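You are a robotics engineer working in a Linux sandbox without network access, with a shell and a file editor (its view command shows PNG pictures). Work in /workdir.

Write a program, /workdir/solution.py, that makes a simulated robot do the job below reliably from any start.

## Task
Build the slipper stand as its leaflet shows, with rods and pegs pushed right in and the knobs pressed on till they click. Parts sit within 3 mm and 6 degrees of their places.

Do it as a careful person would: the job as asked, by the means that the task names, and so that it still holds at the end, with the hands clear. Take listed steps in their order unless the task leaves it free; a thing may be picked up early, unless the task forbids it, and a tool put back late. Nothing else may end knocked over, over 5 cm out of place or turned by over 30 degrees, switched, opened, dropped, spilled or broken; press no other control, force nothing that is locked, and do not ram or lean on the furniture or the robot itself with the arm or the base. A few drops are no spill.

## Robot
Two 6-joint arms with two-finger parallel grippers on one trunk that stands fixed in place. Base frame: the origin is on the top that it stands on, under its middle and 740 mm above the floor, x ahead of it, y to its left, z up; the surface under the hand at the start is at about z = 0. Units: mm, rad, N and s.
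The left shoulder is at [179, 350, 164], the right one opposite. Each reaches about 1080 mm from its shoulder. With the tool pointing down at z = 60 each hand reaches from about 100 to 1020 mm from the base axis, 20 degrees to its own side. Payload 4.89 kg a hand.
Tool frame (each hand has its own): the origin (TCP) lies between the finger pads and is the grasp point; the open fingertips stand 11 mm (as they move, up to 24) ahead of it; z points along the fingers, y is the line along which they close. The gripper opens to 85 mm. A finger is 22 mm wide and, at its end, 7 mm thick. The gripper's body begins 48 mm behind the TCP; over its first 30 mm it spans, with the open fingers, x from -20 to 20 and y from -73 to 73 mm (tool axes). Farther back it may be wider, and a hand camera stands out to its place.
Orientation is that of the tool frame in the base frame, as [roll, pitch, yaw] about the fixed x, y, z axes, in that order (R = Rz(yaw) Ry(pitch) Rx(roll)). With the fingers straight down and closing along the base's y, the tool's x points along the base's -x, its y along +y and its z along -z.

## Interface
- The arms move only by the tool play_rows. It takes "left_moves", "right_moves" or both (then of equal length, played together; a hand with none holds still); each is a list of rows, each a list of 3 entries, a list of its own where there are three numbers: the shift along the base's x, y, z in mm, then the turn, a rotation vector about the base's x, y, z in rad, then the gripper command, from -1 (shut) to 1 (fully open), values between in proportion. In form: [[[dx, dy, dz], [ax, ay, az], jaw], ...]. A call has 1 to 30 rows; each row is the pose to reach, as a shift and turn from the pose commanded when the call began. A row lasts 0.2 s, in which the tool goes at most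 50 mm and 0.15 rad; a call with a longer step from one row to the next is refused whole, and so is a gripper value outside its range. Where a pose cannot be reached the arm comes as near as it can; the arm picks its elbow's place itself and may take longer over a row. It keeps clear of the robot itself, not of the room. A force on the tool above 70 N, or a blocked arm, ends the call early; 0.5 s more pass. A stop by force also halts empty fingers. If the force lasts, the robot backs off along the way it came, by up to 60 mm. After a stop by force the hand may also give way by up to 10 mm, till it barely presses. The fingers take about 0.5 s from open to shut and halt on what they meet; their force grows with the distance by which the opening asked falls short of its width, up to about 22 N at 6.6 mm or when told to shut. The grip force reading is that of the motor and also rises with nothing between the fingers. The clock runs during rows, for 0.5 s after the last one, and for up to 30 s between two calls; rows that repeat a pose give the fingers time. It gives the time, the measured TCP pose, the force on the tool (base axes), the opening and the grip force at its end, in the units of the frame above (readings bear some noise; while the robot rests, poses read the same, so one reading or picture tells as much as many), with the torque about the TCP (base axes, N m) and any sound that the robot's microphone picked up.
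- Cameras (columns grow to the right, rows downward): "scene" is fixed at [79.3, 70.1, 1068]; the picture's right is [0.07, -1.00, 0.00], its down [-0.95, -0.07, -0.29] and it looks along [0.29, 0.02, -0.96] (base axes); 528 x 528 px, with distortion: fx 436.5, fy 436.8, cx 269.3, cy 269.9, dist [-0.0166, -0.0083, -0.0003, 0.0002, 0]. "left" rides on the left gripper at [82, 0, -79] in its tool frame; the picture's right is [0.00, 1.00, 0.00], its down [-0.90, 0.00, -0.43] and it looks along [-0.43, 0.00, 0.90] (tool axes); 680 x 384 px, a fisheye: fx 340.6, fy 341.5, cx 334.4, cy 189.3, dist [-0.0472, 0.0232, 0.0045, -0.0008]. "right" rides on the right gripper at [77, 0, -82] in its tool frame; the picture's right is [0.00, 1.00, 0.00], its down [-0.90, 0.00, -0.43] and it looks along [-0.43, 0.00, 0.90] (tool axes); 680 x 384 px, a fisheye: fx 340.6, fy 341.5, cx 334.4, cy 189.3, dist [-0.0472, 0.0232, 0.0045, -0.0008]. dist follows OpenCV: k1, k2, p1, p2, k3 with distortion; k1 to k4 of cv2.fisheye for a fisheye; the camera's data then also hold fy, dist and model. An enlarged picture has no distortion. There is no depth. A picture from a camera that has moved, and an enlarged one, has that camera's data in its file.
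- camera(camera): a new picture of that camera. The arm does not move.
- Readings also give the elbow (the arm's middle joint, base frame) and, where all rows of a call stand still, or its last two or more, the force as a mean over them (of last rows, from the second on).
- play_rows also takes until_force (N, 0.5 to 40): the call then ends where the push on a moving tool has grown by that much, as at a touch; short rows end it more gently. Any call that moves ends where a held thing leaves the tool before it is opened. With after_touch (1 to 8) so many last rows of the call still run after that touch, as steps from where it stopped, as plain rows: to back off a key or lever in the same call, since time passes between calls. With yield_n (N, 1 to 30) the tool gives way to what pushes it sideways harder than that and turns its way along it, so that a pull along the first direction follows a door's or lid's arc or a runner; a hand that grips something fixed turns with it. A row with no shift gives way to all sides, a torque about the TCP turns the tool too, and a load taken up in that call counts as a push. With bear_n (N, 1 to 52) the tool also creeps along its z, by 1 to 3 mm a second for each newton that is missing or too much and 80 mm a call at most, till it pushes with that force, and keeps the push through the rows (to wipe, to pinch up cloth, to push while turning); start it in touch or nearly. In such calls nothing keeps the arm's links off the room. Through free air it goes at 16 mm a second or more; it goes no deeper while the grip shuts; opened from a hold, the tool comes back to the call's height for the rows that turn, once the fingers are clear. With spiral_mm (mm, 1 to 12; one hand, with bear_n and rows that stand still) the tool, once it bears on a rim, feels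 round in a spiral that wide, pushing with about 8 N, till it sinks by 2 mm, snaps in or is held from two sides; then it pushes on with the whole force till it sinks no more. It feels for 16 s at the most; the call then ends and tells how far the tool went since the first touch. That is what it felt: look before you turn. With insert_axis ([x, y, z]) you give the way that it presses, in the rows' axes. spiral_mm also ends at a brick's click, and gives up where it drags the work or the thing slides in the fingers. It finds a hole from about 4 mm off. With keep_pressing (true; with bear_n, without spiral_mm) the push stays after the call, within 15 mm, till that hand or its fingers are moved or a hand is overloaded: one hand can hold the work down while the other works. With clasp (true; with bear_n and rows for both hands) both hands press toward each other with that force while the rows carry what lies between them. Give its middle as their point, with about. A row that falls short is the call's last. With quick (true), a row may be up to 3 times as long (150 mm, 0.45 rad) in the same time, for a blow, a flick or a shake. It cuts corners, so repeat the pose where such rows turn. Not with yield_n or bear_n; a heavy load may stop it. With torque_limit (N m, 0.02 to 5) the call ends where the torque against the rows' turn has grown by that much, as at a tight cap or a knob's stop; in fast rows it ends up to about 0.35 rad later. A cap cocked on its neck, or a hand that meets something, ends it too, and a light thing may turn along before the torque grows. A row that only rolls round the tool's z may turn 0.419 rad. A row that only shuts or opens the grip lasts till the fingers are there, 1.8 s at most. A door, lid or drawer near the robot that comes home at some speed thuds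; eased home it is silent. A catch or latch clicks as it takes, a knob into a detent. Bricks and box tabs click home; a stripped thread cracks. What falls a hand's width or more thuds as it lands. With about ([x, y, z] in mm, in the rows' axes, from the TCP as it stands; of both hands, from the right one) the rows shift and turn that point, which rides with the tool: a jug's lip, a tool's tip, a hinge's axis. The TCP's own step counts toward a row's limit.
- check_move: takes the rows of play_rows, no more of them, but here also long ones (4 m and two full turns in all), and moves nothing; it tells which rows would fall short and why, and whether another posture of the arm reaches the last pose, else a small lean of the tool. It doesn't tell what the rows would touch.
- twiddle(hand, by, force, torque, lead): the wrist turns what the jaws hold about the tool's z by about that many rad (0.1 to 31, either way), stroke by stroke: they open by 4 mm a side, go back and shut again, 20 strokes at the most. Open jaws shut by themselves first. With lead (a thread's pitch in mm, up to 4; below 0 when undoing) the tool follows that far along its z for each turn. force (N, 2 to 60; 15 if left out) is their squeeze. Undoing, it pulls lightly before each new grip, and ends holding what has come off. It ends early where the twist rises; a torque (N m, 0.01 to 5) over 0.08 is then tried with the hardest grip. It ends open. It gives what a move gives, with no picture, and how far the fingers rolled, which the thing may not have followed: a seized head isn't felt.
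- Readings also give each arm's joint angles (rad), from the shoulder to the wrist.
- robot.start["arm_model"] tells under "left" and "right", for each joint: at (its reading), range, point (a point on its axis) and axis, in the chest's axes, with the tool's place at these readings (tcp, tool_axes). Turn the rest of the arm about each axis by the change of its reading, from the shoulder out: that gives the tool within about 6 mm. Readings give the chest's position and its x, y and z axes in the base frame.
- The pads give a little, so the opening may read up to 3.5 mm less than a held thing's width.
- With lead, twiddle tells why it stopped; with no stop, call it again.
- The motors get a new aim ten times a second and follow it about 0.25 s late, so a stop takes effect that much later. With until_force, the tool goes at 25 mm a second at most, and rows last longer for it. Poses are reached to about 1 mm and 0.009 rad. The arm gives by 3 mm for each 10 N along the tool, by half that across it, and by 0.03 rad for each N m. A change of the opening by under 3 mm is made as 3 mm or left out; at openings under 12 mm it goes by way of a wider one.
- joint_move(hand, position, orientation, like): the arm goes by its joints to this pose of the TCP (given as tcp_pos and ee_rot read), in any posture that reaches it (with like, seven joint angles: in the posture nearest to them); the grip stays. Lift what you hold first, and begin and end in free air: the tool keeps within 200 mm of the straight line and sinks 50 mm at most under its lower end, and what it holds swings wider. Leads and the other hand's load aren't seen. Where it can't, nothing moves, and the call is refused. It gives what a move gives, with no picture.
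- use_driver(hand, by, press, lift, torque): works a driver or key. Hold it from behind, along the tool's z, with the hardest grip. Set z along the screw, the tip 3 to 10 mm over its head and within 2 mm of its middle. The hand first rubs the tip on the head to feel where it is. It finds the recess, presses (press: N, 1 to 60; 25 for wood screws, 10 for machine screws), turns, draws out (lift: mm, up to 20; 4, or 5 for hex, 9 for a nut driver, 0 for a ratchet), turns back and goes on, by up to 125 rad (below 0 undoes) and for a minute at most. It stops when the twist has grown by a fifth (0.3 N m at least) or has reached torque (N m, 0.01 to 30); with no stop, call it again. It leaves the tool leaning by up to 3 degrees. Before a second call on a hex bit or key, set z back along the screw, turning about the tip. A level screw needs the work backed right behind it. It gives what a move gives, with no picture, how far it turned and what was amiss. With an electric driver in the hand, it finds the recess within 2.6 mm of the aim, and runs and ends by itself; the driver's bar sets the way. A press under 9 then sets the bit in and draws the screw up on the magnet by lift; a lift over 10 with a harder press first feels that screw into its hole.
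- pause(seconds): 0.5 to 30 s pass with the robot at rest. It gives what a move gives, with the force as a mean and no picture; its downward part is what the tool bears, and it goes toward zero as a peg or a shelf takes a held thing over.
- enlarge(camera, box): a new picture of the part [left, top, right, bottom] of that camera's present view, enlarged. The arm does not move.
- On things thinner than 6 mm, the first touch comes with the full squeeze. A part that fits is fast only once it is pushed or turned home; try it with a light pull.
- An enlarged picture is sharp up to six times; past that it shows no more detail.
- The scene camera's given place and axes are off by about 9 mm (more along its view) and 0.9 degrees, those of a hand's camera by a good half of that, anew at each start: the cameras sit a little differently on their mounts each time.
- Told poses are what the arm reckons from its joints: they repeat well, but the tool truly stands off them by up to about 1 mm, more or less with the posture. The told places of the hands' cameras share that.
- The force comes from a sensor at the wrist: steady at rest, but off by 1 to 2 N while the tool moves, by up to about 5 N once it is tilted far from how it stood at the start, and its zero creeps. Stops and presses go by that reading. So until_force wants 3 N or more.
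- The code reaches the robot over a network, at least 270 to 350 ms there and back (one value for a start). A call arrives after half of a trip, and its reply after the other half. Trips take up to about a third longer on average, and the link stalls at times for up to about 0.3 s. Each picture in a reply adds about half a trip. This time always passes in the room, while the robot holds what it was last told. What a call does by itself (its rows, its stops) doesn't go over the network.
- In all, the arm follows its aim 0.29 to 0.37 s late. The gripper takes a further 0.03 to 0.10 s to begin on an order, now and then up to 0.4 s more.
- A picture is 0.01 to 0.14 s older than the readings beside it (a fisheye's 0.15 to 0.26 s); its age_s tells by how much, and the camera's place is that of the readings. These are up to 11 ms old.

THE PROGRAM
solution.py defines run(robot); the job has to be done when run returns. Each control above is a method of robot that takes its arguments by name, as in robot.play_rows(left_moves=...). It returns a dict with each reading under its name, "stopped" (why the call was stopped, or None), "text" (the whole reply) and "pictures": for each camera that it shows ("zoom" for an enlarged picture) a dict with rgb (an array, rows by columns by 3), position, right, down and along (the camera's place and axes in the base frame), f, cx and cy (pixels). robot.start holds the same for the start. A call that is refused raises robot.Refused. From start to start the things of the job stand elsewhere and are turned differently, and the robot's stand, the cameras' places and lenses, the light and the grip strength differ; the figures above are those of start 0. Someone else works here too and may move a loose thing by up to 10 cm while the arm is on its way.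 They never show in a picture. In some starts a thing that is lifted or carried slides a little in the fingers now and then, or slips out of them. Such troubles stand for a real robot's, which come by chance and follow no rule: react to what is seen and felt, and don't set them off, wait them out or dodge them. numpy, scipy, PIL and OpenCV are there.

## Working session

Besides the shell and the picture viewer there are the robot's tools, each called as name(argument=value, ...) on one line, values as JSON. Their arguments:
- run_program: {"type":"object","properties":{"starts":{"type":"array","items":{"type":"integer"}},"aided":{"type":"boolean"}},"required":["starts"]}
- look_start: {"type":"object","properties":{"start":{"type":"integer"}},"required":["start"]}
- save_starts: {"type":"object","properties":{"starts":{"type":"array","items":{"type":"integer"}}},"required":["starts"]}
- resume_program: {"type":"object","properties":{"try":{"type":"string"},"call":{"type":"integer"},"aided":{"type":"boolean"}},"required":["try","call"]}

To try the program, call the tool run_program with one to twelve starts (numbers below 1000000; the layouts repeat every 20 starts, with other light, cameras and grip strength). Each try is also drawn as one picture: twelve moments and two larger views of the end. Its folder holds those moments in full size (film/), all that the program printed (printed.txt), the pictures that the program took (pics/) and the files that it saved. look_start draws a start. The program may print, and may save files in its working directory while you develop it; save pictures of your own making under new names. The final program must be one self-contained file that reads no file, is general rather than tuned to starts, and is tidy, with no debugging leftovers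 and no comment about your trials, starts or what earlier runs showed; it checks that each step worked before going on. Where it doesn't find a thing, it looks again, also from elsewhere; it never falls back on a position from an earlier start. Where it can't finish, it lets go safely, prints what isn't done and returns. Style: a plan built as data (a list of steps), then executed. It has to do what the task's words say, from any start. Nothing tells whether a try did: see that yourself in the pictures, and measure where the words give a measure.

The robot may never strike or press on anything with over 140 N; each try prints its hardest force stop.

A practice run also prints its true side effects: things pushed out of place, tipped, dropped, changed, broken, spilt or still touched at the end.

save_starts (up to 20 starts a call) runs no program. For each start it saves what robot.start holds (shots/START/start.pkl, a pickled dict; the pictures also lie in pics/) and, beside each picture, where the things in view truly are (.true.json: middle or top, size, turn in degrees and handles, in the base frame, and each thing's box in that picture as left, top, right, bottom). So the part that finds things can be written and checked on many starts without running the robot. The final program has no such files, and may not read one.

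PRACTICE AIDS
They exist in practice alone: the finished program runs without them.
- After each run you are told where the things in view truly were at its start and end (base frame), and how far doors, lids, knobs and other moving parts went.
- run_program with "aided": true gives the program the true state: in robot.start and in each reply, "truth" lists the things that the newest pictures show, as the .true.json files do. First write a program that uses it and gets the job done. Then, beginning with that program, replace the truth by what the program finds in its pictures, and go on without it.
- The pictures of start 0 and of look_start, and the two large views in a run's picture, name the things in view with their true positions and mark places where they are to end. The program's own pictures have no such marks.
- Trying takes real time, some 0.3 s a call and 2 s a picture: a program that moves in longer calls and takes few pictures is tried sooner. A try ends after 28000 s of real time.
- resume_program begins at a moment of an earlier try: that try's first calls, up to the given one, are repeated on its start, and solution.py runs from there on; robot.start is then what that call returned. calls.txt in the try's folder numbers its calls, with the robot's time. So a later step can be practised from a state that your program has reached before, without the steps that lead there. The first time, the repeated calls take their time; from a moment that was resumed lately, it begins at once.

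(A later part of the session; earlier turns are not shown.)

```bash
cd /workdir && ls && wc -l src/* && cat src/f_job.py
```

```text
build.sh
cal0.pkl
dbg.py
dev.py
ed.py
g.sh
lib0.py
mk.sh
mont.py
pics
refit.py
runs
s.sh
shots
solution.py
src
src_v1
src_v2
start0
t1.py
t2.py
t3.py
t4.py
t5.py
t6.py
t7.py
t8.py
t9.py
v.py
x1.py
x2.py
x3.py
x4.py
x_survey.py
   58 src/a_geom.py
   82 src/b_shape.py
  149 src/c_fit.py
  148 src/d_parts.py
  194 src/e_hand.py
  781 src/f_job.py
 1412 total
# ---------------------------------------------------------------- the job

SAFE_Z = 260.0


def square(centre, half):
    return np.array(centre, float) + [(i * half, j * half, 0) for i in (-1, 1) for j in (-1, 1)]


def border(pose, half_x, half_y):
    """Points round a level rectangle."""
    return apply(pose, Shape(10).rim(0, half_x, half_y, 0).points)


def box_of(shape, pose, margin=8.0):
    """Corners of a box round a thing."""
    low, high = shape.corners.min(0) - margin, shape.corners.max(0) + margin
    return apply(pose, list(itertools.product(*zip(low, high))))


def level(pose):
    """A part's pose without its roll, and without a pitch that is too slight to matter."""
    pitch = -np.degrees(np.arcsin(pose[2, 0]))
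    return frame(*pose[:3, 3], heading(pose), pitch * (abs(pitch) > 2))


@dataclass(frozen=True)
class Hold:
    """How a kind of part is gripped from above."""
    x: float          # where along it
    tips: float       # height of the fingertips in its frame
    width: float
    opening: float
    yaws: tuple       # 180 has the camera on its +x side; at 90 the fingers take it by its ends

    def frames(self, leans):
        """The tool's frames in the part's frame, the most upright first."""
        return [frame(roll=lean) @ tool(self.x, 0, self.tips + fingertip(self.width), yaw)
                for lean in leans for yaw in self.yaws]


HOLDS = {
    "heel plate": Hold(0, 9, 10, 40, (180,)),
    "side board": Hold(0, 114, 26, 50, (180,)),
    "rod": Hold(96, -10.5, 19, 32, (180,)),
    "knob": Hold(-3, -10, 22, 40, (0,)),
    "cross rail": Hold(0, 1, 44, 60, (180,)),
    "peg": Hold(6.5, -9, 15, 27, (180,)),
    "sign": Hold(0, 17, 4, 24, (180,))}
KNOB_BY_ENDS = Hold(0, -9, 25, 40, (90, -90))
LEANS = (0, 8, -8, 14, -14, 20, -20, 28, -28, 36, -36, 44, -44)


@dataclass(frozen=True, eq=False)
class Step:
    title: str
    action: Callable
    kind: str = None
    side: str = "right"
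    seat: np.ndarray = None    # where the part ends, in the stand's frame
    way: tuple = (0, 0, -1)    # along which it goes in
    gates: tuple = ()          # how far it is from its seat where it enters an opening
    short: float = 0.0         # how far from its seat the fingers let go of it
    tip: tuple = (0, 0, 0)     # the point of the part that goes in first


class Job:
    def __init__(self, robot):
        self.robot = robot
        self.hands = {side: Hand(robot, side) for side in ("left", "right")}
        self.left, self.right = self.hands.values()
        self.cast, self.trays = {}, {}
        self.bay = self.stand = self.site = None
        self.obstacles, self.mounted, self.losses = [], [], []

    # ------------------------------------------------------------ getting about

    def travel(self, hand, goal, height=SAFE_Z):
        """Up, across and down."""
        hand.settle()
        here = hand.goal
        z = max(height, min(here[2, 3], goal[2, 3]))
        hand.move(*[shifted(T, UP * (z - T[2, 3])) for T in (here, goal) if T[2, 3] < z - 1], goal)

    def park(self, hand):
        y = self.trays[hand.side][1, 3] if hand.side in self.trays else hand.sign * 380
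        goal = tool(380, hand.sign * max(abs(y), 330), 330, hand.sign * 0)
        if hand.sign * (hand.goal[1, 3] - goal[1, 3]) < -30 or self.stand is None:
            self.travel(hand, goal, 330)

    def other(self, hand):
        return self.right if hand is self.left else self.left

    # ------------------------------------------------------------ finding things

    def snap(self, hand, points):
        view = hand.snap(points)
        view.blockers += [(KINDS[s.kind].shape, self.stand @ s.seat) for s in self.mounted]
        return view

    def overview(self, hand, x, y):
        low, high = sorted(T[1, 3] for T in self.trays.values()) if self.bay is not None else (y, y)
        self.travel(hand, vantage((max(x, 220), np.clip(y, low, high), 0), 520, 0, 14, 13), 330)
        view = hand.snap(square((x, y, 0), 195))
        self.cast.setdefault(hand.side, colour_cast(view))
        return view

    def survey(self):
        for hand in self.hands.values():
            self.park(hand)
        for hand in self.hands.values():
            centre = np.array([350, 55 + 315 * hand.sign])
            view = self.overview(hand, *centre)
            score, tray = spot(KINDS["tray"], view, centre, 200, self.cast[hand.side])[0]
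            if score < 0.4:
                raise Trouble("a tray is not to be seen")
            self.trays[hand.side] = tray @ frame(yaw=180 * (tray[1, 0] > 0))
            self.obstacles.append(border(tray, 148, 125))
            self.obstacles += [border(T, 100, 22) for s, T in
                               spot(KINDS["cross rail"], view, tray[:2, 3], 200, self.cast[hand.side]) if s > 0.55]
            self.park(hand)
        left, right = self.trays.values()
        self.bay = frame(*(left[:2, 3] + right[:2, 3]) / 2, 0, (heading(left) + heading(right)) / 2)

    def find_base(self):
        """Look for the base between the trays, and then farther round."""
        for x, y in ((0, -60), (0, -170), (-130, -120), (130, -120), (0, 20)):
            centre = apply(self.bay, (x, y, 0))[:2]
            score, pose = spot(KINDS["base"], self.overview(self.right, *centre), centre, 200, self.cast["right"])[0]
            if score > 0.5:
                return pose
        raise Trouble("the base is not to be seen")

    def calibrate(self, hand):
        """Learn where the hand's camera sits and how its arm errs, from views of the base."""
        sightings = []
        for yaw, dx, dy in ((-85, 80, 0), (-85, -60, 0), (0, 0, 0), (85, -60, 0), (85, 80, 0)):
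            hand.move(vantage(self.stand[:3, 3] + (dx, dy, BASE_TOP), 300, yaw))
            view = hand.snap(box_of(BASE, self.stand, 16))
            _, rough = spot(KINDS["base"], view, self.stand[:2, 3], 40, self.cast[hand.side])[0]
            rough = rough @ frame(yaw=180 * round(wrap(heading(self.stand) - heading(rough)) / 180))
            pose, share = max((fit(BASE, shifted(rough, unit(rough[:3, 3] - view.eye) * far), [view], (2, 2, 4, 0.6, 0.6, 1))
                               for far in (-7, 7)), key=lambda found: found[1])
            if share < 0.7:
                raise Trouble("the base is not to be seen")
            edges = Edges(view, BASE, pose, 3)
            sightings.append((view, edges, *edges.nearest(0.7)))

        def misses(p):
            hand.mount_error, hand.lean_error = twist(p[:6]), np.r_[p[6:8], 0]
            base, out = frame(p[8], p[9], 0, p[10]), [p[6:8] * 200]
            for view, edges, offset, weight in sightings:
                expected = apply(view.pose @ inv(hand.camera_at(view.tcp)) @ base, edges.points)
                out.append(np.sqrt(weight) * (((expected - edges.world) * edges.across).sum(1) - offset))
            return np.concatenate(out)

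        hand.shift_error = np.zeros(3)
        solution = least_squares(misses, np.r_[np.zeros(8), self.stand[:2, 3], heading(self.stand)],
                                 loss="soft_l1", f_scale=0.2, x_scale="jac")
        misses(solution.x)
        log("cal", hand.side, solution.x[:3], np.degrees(solution.x[3:8]), solution.x[8:], np.sqrt(np.mean(solution.fun ** 2)))
        return frame(*solution.x[8:10], 0, solution.x[10])

    def label_shows(self, hand, pose):
        """Whether the long side at -y of this pose bears the brass label."""
        hand.move(vantage(apply(pose, (0, -20, BASE_TOP)), 290, heading(pose) + 90, -15))
        view = hand.snap(box_of(BASE, pose))
        x, z = np.meshgrid(np.linspace(-28, 28, 29), np.linspace(8, 16, 5))
        a, b, _ = tint(view.sample(view.rgb, view.project(apply(pose, np.dstack([x, 0 * x - 75, z])))))
        a_side, b_side, _ = tint(view.sample(view.rgb, view.project(apply(pose, np.dstack([x / 2 + 75, 0 * x - 75, z])))))
        log("label", np.median(b - a) - np.median(b_side - a_side))
        return np.median(b - a) - np.median(b_side - a_side) > 0.22

    def sight_stand(self, hand, spread=3.0, view=None):
        """Look at the base and bring its pose up to date."""
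        view = view or self.snap(hand, box_of(BASE, self.stand))
        pose, share = follow(BASE, self.stand, [view], (spread, spread, 0.3, 0.03, 0.03, spread / 2))
        if share < 0.6:
            raise Moved("the base is not where it was")
        self.stand = self.site = frame(*pose[:2, 3], 0, heading(pose))

    def find_stand(self, hand):
        """Find the stand again after it has been moved."""
        self.park(self.other(hand))
        view = self.overview(hand, *self.stand[:2, 3])
        found = spot(KINDS["base"], view, self.stand[:2, 3], 130, self.cast[hand.side])[:2]
        found = [T @ frame(yaw=180 * round(wrap(heading(self.stand) - heading(T)) / 180)) for _, T in found]
        pose, share = max((fit(BASE, T, [view], (4, 4, 0.3, 0.03, 0.03, 3)) for T in found + [self.stand]), key=lambda f: f[1])
        log("stand", pp(pose), share)
        self.stand = frame(*pose[:2, 3], 0, heading(pose))
        self.inspect(hand, [])

    # ------------------------------------------------------------ step 1: the base

    def base_route(self, place):
        """Poses through which the base slides to its place: to the freest spot, round, and on."""
        things = np.vstack(self.obstacles + [border(self.bay @ frame(0, 225), 220, 100), border(frame(), 60, 60)])
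        turn = wrap(heading(place) - heading(self.stand))

        def route(pivot):
            a, b = self.stand[:2, 3], place[:2, 3]
            return ([frame(*(a + k * (pivot - a)), 0, heading(self.stand)) for k in np.linspace(0.2, 1, 5)]
                    + [frame(*pivot, 0, heading(self.stand) + k * turn) for k in np.linspace(0, 1, 25)]
                    + [frame(*(pivot + k * (b - pivot)), 0, heading(place)) for k in np.linspace(0.2, 1, 5)])

        def room(pivot):
            gaps = [norm((abs(apply(inv(T), things)[:, :2]) - (105, 75)).clip(0), axis=1).min() for T in route(pivot)]
            return np.minimum(gaps[4:], 25).min() + 0.1 * np.minimum(gaps, 25).mean() - 0.01 * norm(pivot - place[:2, 3])

        pivot = max((apply(self.bay, (x, y, 0))[:2] for x in range(-40, 41, 10) for y in range(-120, 21, 10)), key=room)
        log("pivot", pivot, room(pivot), turn)
        return [frame(*pivot, 0, heading(self.stand) + k * turn) for k in np.linspace(0, 1, int(abs(turn) / 20) + 2)] + [place]

    def place_base(self, step):
        if self.bay is None:
            self.survey()
        self.stand = self.find_base()
        self.stand = self.calibrate(self.right)
        self.stand = self.stand @ frame(yaw=180 * (self.stand[1, 0] > 0))
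        self.stand = self.stand @ frame(yaw=180 * (not self.label_shows(self.right, self.stand)))
        self.slide_base(self.right, self.bay @ frame(0, 15))
        if not self.label_shows(self.right, self.stand):
            raise Trouble("the label is not in front")
        self.park(self.right)
        self.travel(self.left, vantage(apply(self.stand, (0, 0, BASE_TOP)), 300, -85))
        seen = self.calibrate(self.left)
        self.left.shift_error = self.stand[:3, 3] - seen[:3, 3]

    def slide_base(self, hand, place):
        """Pinch the wall between a slot and the base's end, and slide the base to its place."""
        route = self.base_route(place)
        options = []
        for end, yaw in itertools.product((1, -1), (90, -90)):
            grip = tool(end * 96.3, 0, BASE_TOP - 5 + fingertip(17.5), yaw)
            turns = np.array([hand.wrist_turn(T @ grip) for T in [self.stand] + route])
            if abs(np.diff(turns)).max() < 90 and abs(turns).max() < 165:
                nearest = min(norm((T @ grip)[:2, 3]) for T in [self.stand] + route)
                options.append((min(nearest, 250) - 0.3 * abs(turns).max(), end, yaw, grip))
        for _, _, _, grip in sorted(options, reverse=True):
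            if hand.reaches(shifted(self.stand @ grip, 60 * UP), self.stand @ grip, *[T @ grip for T in route]):
                break
        else:
            raise Trouble("no grip on the base is in reach")
        hand.opening = 22
        for height in (130, 14):
            hand.move(shifted(self.stand @ grip, height * UP))
            self.sight_stand(hand)
        hand.move(shifted(self.stand @ grip, 10 * UP))
        if hand.feel(-10 * UP, 6) and hand.pose[2, 3] > grip[2, 3] + 2:
            raise Trouble("the finger missed the base's slot")
        hand.set_opening(0)
        if abs(hand.width - 16.5) > 4:
            raise Trouble("the base is not between the fingers")
        held = grip
        for T in route + [place] * 2:
            hand.move(T @ held, step=12, until_force=20)
            view = hand.snap(box_of(BASE, T, 20))
            self.stand = max((fit(BASE, hand.pose @ frame(yaw=lag) @ inv(grip), [view], (1.5, 3, 0.3, 0.03, 0.03, 2))
                              for lag in range(-16, 17, 8)), key=lambda found: found[1])[0]
            self.stand = frame(*self.stand[:2, 3], 0, heading(self.stand))
            held = shifted(inv(self.stand) @ hand.goal, 0)
            log("slid", pp(self.stand), "for", pp(T), "held", pp(held))
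        hand.move(self.stand @ grip)
        hand.set_opening(23)
        hand.move(shifted(hand.goal, 60 * UP))
        hand.opening = FULL_OPEN
        hand.move(vantage(apply(self.stand, (0, 0, BASE_TOP)), 300, heading(self.stand) + 90))
        self.sight_stand(hand, 8)

    # ------------------------------------------------------------ fetching a part

    def grip_for(self, hand, kind, pose, hold):
        """The most upright grip on the part that the arm reaches."""
        for grip in hold.frames(LEANS if kind.round else (0,)):
            if hand.reaches(pose @ grip @ frame(z=-150), pose @ grip):
                log("grip", pp(grip), round(norm((pose @ grip)[:2, 3] - hand.axis)))
                return grip
        raise Trouble(f"the {kind.name} is out of reach")

    def locate(self, hand, kind, rough, eye):
        """The true pose of a part that was spotted from `eye`, at whatever height it lies; or None."""
        views, middle = [], rough[:3, 3] + UP * (kind.level - kind.rest)
        tilt = np.clip((420 - middle[0]) / 9, 5, 24)
        for yaw, more in ((0, -8), (-25 * hand.sign, 9)):
            self.travel(hand, vantage(middle, 320, yaw, tilt + more, 13), 200)
            views.append(self.snap(hand, box_of(kind.shape, rough, 25)))
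        guesses = [(rough, (4, 4, 1.5, 0.3, 0.3, 4))]
        if kind.lying is not None:
            ray = (middle - eye) / (middle - eye)[2]
< truncated lines 333-519 >
...it is in, till its tip points at the other one."""
        way = self.stand[:3, :3] @ step.way
        for _ in range(3):
            self.witness(hand, step, gate)
            rod, gap = hand.pose @ hand.load, self.gap(hand, step)
            miss = apply(self.stand @ step.seat, step.tip) - gap * way - apply(rod, step.tip)
            log("miss", miss)
            if norm(miss) < 1.3:
                break
            arm = step.gates[0] - 6 - gap
            pivot = np.array(step.tip) + (arm, 0, 0)
            about = frame(*apply(rod, pivot))
            hand.turn_to(about @ twist(np.r_[0, 0, 0, np.cross(way, miss) / arm]) @ inv(about) @ hand.goal,
                         apply(hand.load, pivot), way)

    def advance(self, hand, step, gap):
        """Push the part on until it is this far from its seat, giving way to what presses on it from the side."""
        way = self.stand[:3, :3] @ step.way
        for _ in range(4):
            hand.feel(way * (self.gap(hand, step) - (gap or -3)), 5, 6)
            log("part", pp(inv(self.site) @ hand.pose @ hand.load), round(self.gap(hand, step), 1))
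            if self.gap(hand, step) < gap + 2.5:
                return True
            if step.way[2]:
                break
            hand.rest()
            aside = np.cross(way, np.cross(hand.force - hand.idle, way))
            log("aside", aside)
            if norm(aside) < 1.5:
                break
            hand.move(shifted(hand.goal, unit(aside)))
        return False

    def withdraw(self, hand, step, gap):
        hand.feel(self.stand[:3, :3] @ step.way * min(0, self.gap(hand, step) - gap), 15, 6)

    def enter(self, hand, step, end):
        """Put the part's tip through its first opening. What stops on the rim feels round, or is lined up anew."""
        gate = step.gates[0]
        for raised in (0, 0, 0) if step.way[2] else (0, 1.5, -1.5):
            self.line_up(hand, step, gate, raised)
            if self.advance(hand, step, end):
                return
            if step.way[2]:
                hand.play([hand.goal] * 5, bear_n=10, spiral_mm=3)
                log("spiral", pp(inv(self.site) @ hand.pose @ hand.load), round(self.gap(hand, step), 1))
                if self.gap(hand, step) < end + 2.5:
                    return
            elif self.gap(hand, step) < gate - 9:
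                return
            self.withdraw(hand, step, gate + 12)
            hand.settle()
        raise Trouble(f"the {step.kind} does not go in")

    def cross(self, hand, step):
        """Push a rod on, across the stand and into the far board."""
        gate, other = step.gates[1], self.other(hand)
        other.move(shifted(other.goal, self.stand[:3, :3] @ step.way * (step.gates[0] - gate)))
        if not self.advance(hand, step, gate + 10):
            raise Trouble("the rod is stuck")
        for _ in range(3):
            self.swing(hand, step, gate)
            self.advance(hand, step, step.short)
            if self.gap(hand, step) < gate - 8:
                return
            self.withdraw(hand, step, gate + 10)
        raise Trouble("the rod does not go into the far board")

    # ------------------------------------------------------------ pressing

    def prop(self, hand, point, way, run):
        """Bring the side of the shut fingers to a point of the stand, along `way`."""
        way = np.array(way, float)
        goal = self.stand @ tool(*point - 11 * way + UP * (fingertip(0) - 7), 180 * (way[0] < 0))
        start = shifted(goal, -run * self.stand[:3, :3] @ way)
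        hand.opening = 0
        self.travel(hand, shifted(start, 25 * UP), 200)
        if hand.feel(-25 * UP, 5, 5):
            raise Trouble("something is in the fingers' way")
        hand.feel(goal[:3, 3] - hand.goal[:3, 3], 4, 3)
        log("prop", pp(inv(self.stand) @ hand.pose))

    def leave(self, hand, way):
        back = shifted(hand.goal, -10 * self.stand[:3, :3] @ way)
        hand.move(back, shifted(back, 70 * UP))

    def play_both(self, goals):
        reply = self.robot.play_rows(**{f"{hand.side}_moves": hand.rows([T] * 3) for hand, T in goals.items()})
        for hand, T in goals.items():
            hand.read(reply)
            hand.aim = hand.told if reply["stopped"] else hand.to_told(T)

    def squeeze(self, end, force):
        """The right hand holds its fingers at `end` while the left closes in, until a snap or that force."""
        way = self.stand[:3, 0]
        idle = (self.right.force - self.left.force) @ way / 2
        for _ in range(14):
            back = np.clip(end + 11 - apply(inv(self.stand), self.right.pose[:3, 3])[0], -2, 2)
            self.play_both({self.left: shifted(self.left.goal, 1.2 * way), self.right: shifted(self.right.goal, back * way)})
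            push = (self.right.force - self.left.force) @ way / 2 - min(idle, 0)
            log("sq", round(back, 1), round(push, 1), round(apply(inv(self.stand), self.left.pose[:3, 3])[0], 1), self.left.snapped)
            if self.left.snapped or push > force:
                break
        self.play_both({hand: hand.pose for hand in self.hands.values()})
        return push

    # ------------------------------------------------------------ checking

    def inspect(self, hand, steps, limit=2.5):
        """Look at the stand. Returns those of the steps whose part is not in its seat."""
        self.park(self.other(hand))
        hand.opening = FULL_OPEN
        for aside in (0, 35 * hand.sign, -20 * hand.sign):
            self.travel(hand, vantage(apply(self.stand, (0, 0, 70)), 330, heading(self.stand) + 90 - aside, -8), 260)
            view = self.snap(hand, apply(self.stand, list(itertools.product((-125, 125), (-80, 80), (0, 170)))))
            self.sight_stand(hand, 3, view)
            steps = [step for step in steps if not self.offset(view, step) < limit]
            if not steps:
                break
        return steps

    def offset(self, view, step):
        """How far a part is from its seat."""
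        seat, kind = self.stand @ step.seat, KINDS[step.kind]
        every, view.blockers = view.blockers, [(shape, T) for shape, T in view.blockers if not np.allclose(T, seat, atol=8)]
        spread = (0.5, 0.5, 1, 0.3, 2, 0.3) if kind.shape is BOARD else (3, 1, 1, 0.3, 0.5, 0.5)
        pose, share = follow(kind.shape, seat, [view], spread)
        view.blockers = every
        middle = kind.shape.corners.mean(0)
        log("is", step.title, pp(inv(seat) @ pose), round(share, 2))
        return norm(apply(pose, middle) - apply(seat, middle)) if share > 0.45 else np.inf

    # ------------------------------------------------------------ the steps

    def bring(self, step):
        """Have the step's part in the hand, before its first opening."""
        hand = self.hands[step.side]
        if hand.load is None:
            self.park(self.other(hand))
            self.fetch(hand, KINDS[step.kind])
        self.site = self.stand
        self.travel(hand, self.before(hand, step, step.gates[0] + 30), 230)
        hand.rest()
        hand.idle = hand.force
        return hand

    def release(self, hand, step):
        hand.load = None
        hand.set_opening(HOLDS[step.kind].opening)
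        hand.move(shifted(hand.goal, 60 * UP))
        if step not in self.mounted:
            self.mounted.append(step)

    def confirm(self, hand, step, limit=6.0):
        """Check the step's part. If it has come to lie beside its seat, it is to be fetched from there."""
        if self.inspect(hand, [step], limit):
            beside = self.stand[:2, 3]
            stray = self.find(hand, KINDS[step.kind], [beside])
            if stray is not None and abs(apply(inv(self.bay), stray[:3, 3])[0]) < 180 and (
                    norm((stray - self.stand @ step.seat)[:3, 3]) > 3):
                self.mounted.remove(step)
                self.losses.append(beside)
            raise Trouble(f"the {step.kind} is not in its seat")

    def lower(self, step):
        """A part that goes in from above."""
        if step not in self.mounted:
            hand = self.bring(step)
            self.enter(hand, step, 0)
            self.release(hand, step)
        self.confirm(self.hands[step.side], step)

    def slide_in(self, step):
        """A rod or a peg: threaded by its head, and pushed the rest of the way with the shut fingers."""
        hand = self.hands[step.side]
        if step not in self.mounted:
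            self.bring(step)
            self.enter(hand, step, max(step.short, step.gates[0] - 20))
            if step.gates[1:]:
                self.cross(hand, step)
            self.release(hand, step)
            self.park(self.other(hand))
        end = KINDS[step.kind].shape.corners[:, 0].max() + 1.5
        self.prop(hand, apply(step.seat, (end, 0, 0)), step.way, 28)
        self.leave(hand, step.way)
        self.confirm(hand, step)

    def press_on(self, step):
        """A knob: the right hand backs the rod's head while the left presses the knob on till it snaps."""
        head = np.array([ROD_END, step.seat[1, 3], ROD_Z])
        if step not in self.mounted:
            hand = self.bring(step)
            hand.snapped = False
            self.prop(self.right, head, LEFT, 14)
            self.enter(hand, step, 4)
            self.squeeze(ROD_END, 22)
            self.release(hand, step)
        elif not self.left.snapped:
            self.prop(self.right, head, LEFT, 14)
        if not self.left.snapped:
            self.prop(self.left, apply(step.seat, (-14.5, 0, 0)), RIGHT, 14)
            self.squeeze(ROD_END, 40)
            self.leave(self.left, RIGHT)
        self.leave(self.right, LEFT)
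        if not self.left.snapped:
            raise Trouble("the knob did not snap on")
        self.confirm(self.left, step, 8)

    def straighten(self, step):
        """Stand the side boards upright by pinching each tenon where it belongs."""
        hand, boards = self.hands[step.side], [s for s in self.mounted if s.kind == "side board"]
        self.inspect(hand, [])
        for board in boards:
            grip = self.stand @ board.seat @ tool(0, 0, 124 + fingertip(12), 90)
            hand.opening = 44
            self.travel(hand, shifted(grip, 35 * UP), 230)
            if hand.feel(-35 * UP, 5, 5):
                raise Trouble("something is in the fingers' way")
            hand.set_opening(0)
            hand.set_opening(30)
            hand.move(shifted(hand.goal, 45 * UP))
        if self.inspect(hand, boards, 1.8):
            raise Trouble("a side board leans")

    def push_pegs(self, step):
        """Both hands push the pegs right in, which also stands the frame upright."""
        self.left.snapped = False
        for hand, way in ((self.right, LEFT), (self.left, RIGHT)):
            self.prop(hand, np.array([-way[0] * PEG_END, 0, PEG_Z]), way, 12)
        push = self.squeeze(PEG_END, 7)
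        self.leave(self.left, RIGHT)
        self.leave(self.right, LEFT)
        if push < 5 or self.inspect(self.right, [s for s in self.mounted if s.kind == "peg"]):
            raise Trouble("a peg is not right in")

    def review(self, step):
        """Measure every part. A frame that leans is stood up again."""
        if self.inspect(self.right, self.mounted, 2.0):
            self.push_pegs(step)
            amiss = self.inspect(self.right, self.mounted, 3.0)
            if amiss:
                raise Trouble("not in its seat: " + ", ".join(s.title for s in amiss))
        self.park(self.right)

    # ------------------------------------------------------------ when a step fails

    def clear(self, step):
        """Get both hands clear of the work. A part that is still held stays in the hand."""
        for hand in self.hands.values():
            hand.rest()
            if hand.load is not None and hand.width < hand.hold.width - 3:
                hand.load = None
                self.losses.append(hand.pose[:2, 3])
        hand = self.hands[step.side]
        if hand.load is not None and norm((hand.pose @ hand.load - self.stand @ step.seat)[:3, 3]) < step.gates[0] + 25:
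            self.withdraw(hand, step, step.gates[0] + 30)
        for hand in self.hands.values():
            if hand.load is None and hand.pose[2, 3] < 220:
                hand.set_opening(min(FULL_OPEN, hand.width + 8))
                hand.feel(UP * (230 - hand.pose[2, 3]), 15, 6)

    def recover(self, step, trouble, keep):
        """After a failure: hands clear, a held part kept for another try or else put back, the stand found again."""
        self.clear(step)
        hand = self.hands[step.side]
        if hand.load is not None and not (keep and hand.hold is HOLDS[step.kind]):
            self.put_down(hand, hand.taken_at)
        if isinstance(trouble, Moved) and step is not PLAN[0]:
            self.find_stand(hand if hand.load is None else self.other(hand))

    def perform(self, step):
        """Do a step, in a few attempts if need be. Returns whether it was done."""
        for keep in (True, False, True, False):
            log("=== step", PLAN.index(step), step.title)
            try:
                step.action(self, step)
                return True
            except (Trouble, self.robot.Refused) as trouble:
                print(f"{step.title}: {trouble}")
                log("TROUBLE", trouble)
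                try:
                    self.recover(step, trouble, keep)
                except (Trouble, self.robot.Refused) as further:
                    print(f"{step.title}: {further}")
                    log("TROUBLE in recovery", further)
        return False


LEFT, RIGHT = (-1, 0, 0), (1, 0, 0)
PLAN = [
    Step("base, label to the front", Job.place_base),
    Step("heel plate", Job.lower, "heel plate", "left", frame(z=RECESS_FLOOR), gates=(6,)),
    Step("right side board", Job.lower, "side board", "left", frame(BOARD_X, 0, BASE_TOP), gates=(16,), tip=(0, 0, -16)),
    Step("left side board", Job.lower, "side board", "left", frame(-BOARD_X, 0, BASE_TOP), gates=(16,), tip=(0, 0, -16)),
    Step("back rod", Job.slide_in, "rod", "right", frame(2, ROD_Y, ROD_Z), LEFT, (188, 26), 10, (-103, 0, 0)),
    Step("front rod", Job.slide_in, "rod", "right", frame(2, -ROD_Y, ROD_Z), LEFT, (188, 26), 10, (-103, 0, 0)),
    Step("back knob", Job.press_on, "knob", "left", frame(-99.5, ROD_Y, ROD_Z), RIGHT, (16,), 0, (12.5, 0, 0)),
    Step("front knob", Job.press_on, "knob", "left", frame(-99.5, -ROD_Y, ROD_Z), RIGHT, (16,), 0, (12.5, 0, 0)),
    Step("side boards upright", Job.straighten),
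    Step("cross rail", Job.lower, "cross rail", "right", frame(z=RAIL_Z), gates=(33,)),
    Step("right peg", Job.slide_in, "peg", "right", frame(90, 0, PEG_Z), LEFT, (27,), 16.5, (-30, 0, 0)),
    Step("left peg", Job.slide_in, "peg", "left", frame(-90, 0, PEG_Z, 180), RIGHT, (27,), 16.5, (-30, 0, 0)),
    Step("pegs right in", Job.push_pegs),
    Step("sign", Job.lower, "sign", "right", frame(z=RAIL_Z + 5), gates=(9,)),
    Step("last check", Job.review),
]
```

```bash
cd /workdir && cat src/e_hand.py src/d_parts.py
```

```text
# ---------------------------------------------------------------- the hands

FINGERS_DOWN = np.diag([-1.0, 1.0, -1.0, 1.0])
CAMERA_AT = np.array([77.0, 0.0, -81.0])
CAMERA_PITCH = 25.5
FULL_OPEN = 85.0


class Trouble(Exception):
    """Something did not go as planned."""


class Moved(Trouble):
    """The stand is no longer where it was."""


def tool(x=0.0, y=0.0, z=0.0, yaw=0.0, tilt=0.0, roll=0.0):
    """A tool frame with the fingers down and the camera looking toward `yaw`."""
    return frame(x, y, z, yaw, tilt, roll) @ FINGERS_DOWN


def tool_yaw(T):
    return heading(frame(yaw=-90) @ T[:, [1, 0, 2, 3]])


def fingertip(width):
    """How far the fingertips stand ahead of the TCP at this opening."""
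    return 57.15 * np.sqrt(1 - (width / 114.3 - 0.087) ** 2) - 33.3


def gripper_shape(width):
    shape, tip = Shape().solid((-40, -75, -200), (22, 75, -46)), fingertip(width)
    for side in (-1, 1):
        inner, outer = sorted([side * (width / 2 - 0.5), side * (width / 2 + 15)])
        shape.solid((-12, inner, -48), (12, outer, tip + 1.5))
        inner, outer = sorted([side * max(width / 2 - 8, 4), side * 75])
        shape.solid((-20, inner, -48), (20, outer, tip - 36))
    return shape


class Hand:
    """One arm. Its frames are in the world: what the arm tells, with its calibrated errors removed."""

    def __init__(self, robot, side):
        self.robot, self.side = robot, side
        self.sign = 1 if side == "left" else -1
        self.axis = np.array(robot.start["arm_model"][side]["point"][0][:2])
        self.mount_error, self.shift_error, self.lean_error = np.eye(4), np.zeros(3), np.zeros(3)
        self.snapped = False
        self.read(robot.start)
        self.aim, self.aim_known, self.opening = self.told, True, FULL_OPEN
        self.lens = View(robot.start["pictures"][side])
        self.mount = inv(self.told) @ self.lens.pose
        self.load = self.hold = self.taken_at = None
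        self.idle = self.force

    def read(self, reply):
        def own(name):
            return np.array(reply[f"{self.side}_{name}"], float)
        self.told = frame(*own("tcp_pos"), *np.degrees(own("ee_rot")[::-1]))
        self.force, self.torque = own("contact_force"), own("ft_torque")
        self.width, self.joints = float(own("gripper_width")), own("joint angles")
        self.snapped |= any("snap" in line for line in reply.get("text", "").splitlines() if "heard" in line)

    def to_world(self, told):
        T = shifted(told, self.shift_error)
        T[:3, :3] = Rotation.from_rotvec(self.lean_error).as_matrix() @ T[:3, :3]
        return T

    def to_told(self, world):
        T = shifted(world, -self.shift_error)
        T[:3, :3] = Rotation.from_rotvec(-self.lean_error).as_matrix() @ T[:3, :3]
        return T

    @property
    def pose(self):
        return self.to_world(self.told)

    @property
    def goal(self):
        return self.to_world(self.aim)

    def wrist_turn(self, pose):
        """Where the last joint stands at this pose, in degrees, counted the way that yaw is."""
        x, y = pose[:2, 3] - 142 * pose[:2, 2] - self.axis
        pan = np.arctan2(y, x) + self.sign * np.arcsin(min(1.0, 133 / np.hypot(x, y)))
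        return wrap(tool_yaw(pose) - np.degrees(pan))

    def line(self, start, end, step=45.0):
        """Frames along a straight move that turns the way in which the wrist has room."""
        turn = wrap(tool_yaw(end) - tool_yaw(start))
        turn += 360 * round((self.wrist_turn(end) - self.wrist_turn(start) - turn) / 360)
        rest = Rotation.from_matrix((inv(start) @ frame(yaw=-turn) @ end)[:3, :3]).as_rotvec()
        shift = end[:3, 3] - start[:3, 3]
        count = int(max(1, np.ceil(norm(shift) / step), np.ceil((abs(np.radians(turn)) + norm(rest)) / 0.14)))
        path = []
        for k in np.arange(1, count + 1) / count:
            T = frame(yaw=k * turn) @ start @ twist(np.r_[0, 0, 0, k * rest])
            T[:3, 3] = start[:3, 3] + k * shift
            path.append(T)
        return path

    def rows(self, path):
        jaw = float(np.clip(2 * self.opening / FULL_OPEN - 1, -1, 1))
        told = [self.to_told(T) for T in path]
        return [[(T[:3, 3] - self.aim[:3, 3]).tolist(),
                 Rotation.from_matrix(T[:3, :3] @ self.aim[:3, :3].T).as_rotvec().tolist(), jaw] for T in told]

    def play(self, path, **options):
        """Run along the frames. Returns why the hand stopped short, or None."""
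        for first in range(0, len(path), 20):
            part, start = path[first:first + 20], self.aim
            reply = self.robot.play_rows(**{f"{self.side}_moves": self.rows(part)}, **options)
            self.read(reply)
            self.aim = self.to_told(part[-1])
            short = reply["stopped"] or ("out of reach" if "out of reach" in reply["text"] else None)
            self.aim_known &= not short and "bear_n" not in options
            if short and "until_force" in options:
                way = unit(self.aim[:3, 3] - start[:3, 3])
                self.aim = shifted(self.aim, way * (way @ (self.told[:3, 3] - self.aim[:3, 3])))
            elif short or "bear_n" in options:
                self.aim = self.told
            if short:
                return short
        return None

    def settle(self):
        """After a stop the commanded pose is in doubt. A move by the joints, on the spot, sets it anew."""
        if not self.aim_known:
            self.aim, self.aim_known = self.told, True
            self.read(self.robot.joint_move(
                hand=self.side, position=self.aim[:3, 3].tolist(), like=self.joints.tolist(),
                orientation=Rotation.from_matrix(self.aim[:3, :3]).as_euler("xyz").tolist()))

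    def move(self, *goals, step=45.0, **options):
        """Go by straight lines on which nothing is expected to be in the way."""
        path = [self.goal]
        for goal in goals:
            path += self.line(path[-1], goal, step)
        short = self.play(path[1:], **options)
        if short:
            raise Trouble(f"the {self.side} hand was stopped: {short}")

    def feel(self, shift, force, step=3.0):
        """Move by `shift` until the push has grown by `force`. Returns whether it met something."""
        return bool(self.play(self.line(self.goal, shifted(self.goal, shift), step), until_force=force))

    def turn_to(self, goal, point, axis):
        """Take up a frame exactly. The arm ignores small turns, so it first rolls a little about an axis."""
        about = frame(*apply(goal, point))
        self.move(about @ twist(np.r_[0, 0, 0, 0.026 * axis]) @ inv(about) @ goal, goal)

    def home_in(self, goal, point):
        """Without turning, bring a point of the tool's frame to where the goal would have it."""
        return self.feel(apply(goal, point) - apply(self.pose, point), 5, 5)

    def set_opening(self, opening):
        self.opening = opening
        self.play([self.goal] * 3)

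    def rest(self, seconds=0.5):
        self.read(self.robot.pause(seconds=seconds))

    def reaches(self, *goals):
        path = [self.goal]
        for goal in goals:
            path += self.line(path[-1], goal, 400)
        return "every row is in reach" in self.robot.check_move(
            **{f"{self.side}_moves": self.rows(path[1:][::-1][::len(path) // 30 + 1][::-1])})["text"]

    def camera_at(self, told):
        return self.to_world(told) @ self.mount @ self.mount_error

    def snap(self, points):
        """An enlarged picture of the part of the camera's view that holds these points."""
        self.lens.pose = self.camera_at(self.told)
        uv, size = self.lens.project(points), np.array(self.lens.rgb.shape[1::-1])
        low, high = (uv.min(0) - 8).clip(0, size - 40), (uv.max(0) + 8).clip(40, size)
        box = [int(v) for v in np.r_[low, np.maximum(high, low + 40)]]
        view = View(self.robot.enlarge(camera=self.side, box=box)["pictures"]["zoom"])
        self.told = view.tcp = view.pose @ inv(self.mount)
        view.pose = self.camera_at(self.told)
        view.blockers.append((gripper_shape(self.width), self.pose))
        return view


def vantage(target, distance, yaw, tilt=0.0, above=10.0):
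    """The tool frame from which the camera sees a point `above` degrees above its axis."""
    T = tool(yaw=yaw, tilt=tilt)
    angle = np.radians(CAMERA_PITCH - above)
    sight = CAMERA_AT + distance * np.array([-np.sin(angle), 0, np.cos(angle)])
    return shifted(T, np.array(target, float) - T[:3, :3] @ sight)


# ---------------------------------------------------------------- the kit
# The stand's frame lies under the middle of the base, x to the right and y to the back as seen
# from the label. Rods and pegs point along their -x; a knob's bore opens toward its +x.

BASE_TOP, RECESS_FLOOR, BOARD_X = 24.0, 18.0, 81.0
ROD_Y, ROD_Z, ROD_END = 54.0, 116.0, 105.0
RAIL_Z, PEG_Z, PEG_END = 134.0, 152.8, 120.0
TRAY_FLOOR = 5.0

BASE = (Shape(10).block(105, 75, 0, BASE_TOP, foot=False).rim(0, 66, 61, BASE_TOP)
        .rim(-BOARD_X, 6.55, 40.55, BASE_TOP).rim(BOARD_X, 6.55, 40.55, BASE_TOP))
PLATE = Shape(8).rim(0, 65, 60, 6).solid((-65, -60, 0), (65, 60, 6)).solid((-52, -5, 6), (52, 5, 30))
BOARD = Shape(8).block(6, 70, 0, 110).block(6, 13, 110, 138, False, False).block(6, 40, -16, 0, top=False)
for face in (-6, 6):
    BOARD.ring(face, -ROD_Y, 92, 5.75).ring(face, ROD_Y, 92, 5.75).ring(face, 0, 128.8, 4.75)
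ROD = Shape(6).tube(-99.5, 85, 5).tube(85, 101.5, 9.5).ring(85, 0, 0, 9.5).ring(-103, 0, 0, 2.5).ring(103, 0, 0, 8)
PEG = Shape(4).tube(-27, 10, 4).tube(10, 28.5, 7.5).ring(10, 0, 0, 7.5).ring(-30, 0, 0, 2).ring(30, 0, 0, 6)
KNOB = Shape(4).tube(-9.5, 12.5, 11).ring(12.5, 0, 0, 11).ring(-9.5, 0, 0, 11).ring(-12.5, 0, 0, 8)
RAIL = (Shape(7).block(100, 22, 0, 14, foot=False).rim(0, 45.8, 2.6, 14)
        .rim(-BOARD_X, 6.6, 13.6, 14).rim(BOARD_X, 6.6, 13.6, 14))
SIGN = Shape(5).block(45, 2, 0, 32)


def ramp(x, zero, one):
    return ((x - zero) / (one - zero)).clip(0, 1)


def tint(rgb, cast=(0.0, 0.0)):
    """Red over green and green over blue as logarithms, less the camera's cast, and lightness."""
    c = np.log(np.asarray(rgb, np.float32) + 8)
    return c[..., 0] - c[..., 1] - cast[0], c[..., 1] - c[..., 2] - cast[1], c.mean(-1)


def red(a, b, light):
    return ramp(a - b, 0.0, 0.12) * ramp(a, 0.1, 0.2)


def bright_red(a, b, light):
    return ramp(a - b, 0.25, 0.55)


def brass(a, b, light):
    return ramp(b, 0.55, 0.8) * ramp(b - a, 0.25, 0.45)


def wood(a, b, light):
    return ramp(a, 0.04, 0.12) * ramp(b - a, 0.02, 0.12) * ramp(b, 0.9, 0.7)


def green(a, b, light):
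    return ramp(a, -0.02, -0.08)


def black(a, b, light):
    return ramp(a, -0.08, -0.03) * ramp(np.maximum(a, b), 0.3, 0.2) * ramp(light, 0.1, -0.15)


def white(a, b, light):
    return ramp(a, -0.08, -0.03) * ramp(np.maximum(a, b), 0.36, 0.26) * ramp(light, -0.1, 0.25)


@dataclass(frozen=True)
class Kind:
    """A kind of thing as it lies ready."""
    name: str
    shape: Shape
    colour: Callable
    rest: float             # height of its frame
    level: float            # height at which its outline is seen from above
    outline: tuple          # rectangles (x from, x to, half width) that it fills
    holes: tuple = ()       # rectangles within them
    period: float = 180.0   # turn after which it looks the same
    round: bool = False
    lying: float = None     # height of its frame over a flat top on which it has come to lie


KINDS = {k.name: k for k in (
    Kind("tray", Shape(), green, 0, 12, ((-146, 146, 123.5),)),
    Kind("base", BASE, red, 0, 24, ((-105, 105, 75),), ((-66, 66, 61), (-87.5, -74.5, 40.5), (74.5, 87.5, 40.5))),
    Kind("heel plate", PLATE, black, 5, 11, ((-65, 65, 60),), lying=0),
    Kind("side board", BOARD, wood, 22, 132, ((-6, 6, 70),)),
    Kind("rod", ROD, brass, 22.3, 22.3, ((-103, 85, 5), (85, 103, 9.5)), period=360, round=True, lying=7.4),
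    Kind("knob", KNOB, black, 22.3, 22.3, ((-12.5, 12.5, 11),), round=True, lying=11),
    Kind("cross rail", RAIL, red, 13, 26, ((-100, 100, 22),), ((-87.5, -74.5, 13.6), (74.5, 87.5, 13.6)), lying=0),
    Kind("peg", PEG, bright_red, 22.3, 22.3, ((-30, 10, 4), (10, 30, 7.5)), period=360, round=True, lying=7),
    Kind("sign", SIGN, white, 6, 38, ((-45, 45, 2),)))}


def spot(kind, view, centre, radius, cast):
    """Where things of this kind lie within `radius` of a point: (score, pose), the best first."""
    size = max(max(abs(v) for v in r) for r in kind.outline)
    scale = 2.0 if size > 80 and not kind.round else 1.5
    n = int((radius + 1.3 * size) / scale)
    x, y = np.meshgrid(*[np.arange(-n, n + 1) * scale] * 2)
    ground = np.dstack([x + centre[0], y + centre[1], 0 * x + kind.level])
    uv = view.project(ground)
    blur = 0.4 * norm(uv[n, n + 1] - uv[n, n]) + 0.3
    rgb = view.sample(cv2.GaussianBlur(view.rgb.astype(np.float32), (0, 0), blur), uv)
    inside = ((uv > 0) & (uv < np.array(view.rgb.shape[1::-1]) - 1)).all(2)
    a, b, light = tint(rgb, cast)
    colour = kind.colour(a, b, light - np.median(tint(view.rgb[::8, ::8])[2])) * inside
    layers = np.dstack([light, 1.5 * a, 1.5 * b, colour]).astype(np.float32)
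    best, best_yaw = np.zeros(x.shape, np.float32), np.zeros(x.shape)

    def mean_over(image, x0, x1, y0, y1):
        """At each pixel, the mean over a rectangle that lies so from it."""
        box = cv2.blur(image, (max(1, round((x1 - x0) / scale)), max(1, round((y1 - y0) / scale))))
        return np.roll(box, (-round((y0 + y1) / 2 / scale), -round((x0 + x1) / 2 / scale)), (0, 1))

    for yaw in np.arange(0, kind.period, np.clip(np.degrees(1.6 * scale / size), 1.5, 8)):
        turn = cv2.getRotationMatrix2D((n, n), yaw, 1.0)
        turned = cv2.warpAffine(layers, turn, x.shape)
        dx, dy = (norm(cv2.Sobel(turned[..., :3], -1, *d, scale=0.25), axis=2) for d in ((1, 0), (0, 1)))
        across_x, across_y = ((p - q).clip(0) for p, q in ((dx, dy), (dy, dx)))
        across_x = cv2.dilate(across_x / (across_x + 0.06), np.ones((1, 3), np.uint8))
        across_y = cv2.dilate(across_y / (across_y + 0.06), np.ones((3, 1), np.uint8))
        sides = []
        for x0, x1, half in kind.outline + kind.holes:
            sides += [((x1 - x0) ** 0.5, mean_over(across_y, x0, x1, s, s)) for s in (-half, half)]
            sides += [((2 * half) ** 0.5, mean_over(across_x, s, s, -half, half)) for s in (x0, x1)]
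        edges = sum(w * m for w, m in sides) / sum(w for w, _ in sides)
        colour = np.ascontiguousarray(turned[..., 3])
        filled = sum(mean_over(colour, x0, x1, -half, half) for x0, x1, half in kind.outline) / len(kind.outline)
        if kind.colour is not wood:
            x0, x1, half = kind.outline[0][0] - 8, kind.outline[-1][1] + 8, kind.outline[-1][2] + 8
            filled *= 1 - 0.8 * (sum(mean_over(colour, x0, x1, s, s) for s in (-half, half))
                                 + sum(mean_over(colour, s, s, -half, half) for s in (x0, x1))) / 4
        score = cv2.warpAffine(edges * np.sqrt(filled.clip(0)), turn, x.shape, flags=cv2.WARP_INVERSE_MAP)
        best_yaw[score > best] = yaw
        best = np.maximum(best, score)
    best[np.hypot(x, y) > radius] = 0
    found = []
    for _ in range(4):
        i = np.unravel_index(best.argmax(), best.shape)
        found.append((float(best[i]), frame(*ground[i][:2], kind.rest, best_yaw[i])))
        local = apply(inv(found[-1][1]), ground)
        for x0, x1, half in kind.outline:
            best[(abs(local[..., 0] - (x0 + x1) / 2) < max(x1 - x0, 35)) & (abs(local[..., 1]) < half + 20)] = 0
    return found


def colour_cast(view):
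    """How far this camera's colours are off, judged by the table's wood."""
    a, b, _ = tint(view.rgb[::4, ::4])
    table = (a > 0.1) & (b > a) & (b < 0.65)
    return (np.median(a[table]) - 0.25, np.median(b[table]) - 0.36) if table.any() else (0.0, 0.0)
```

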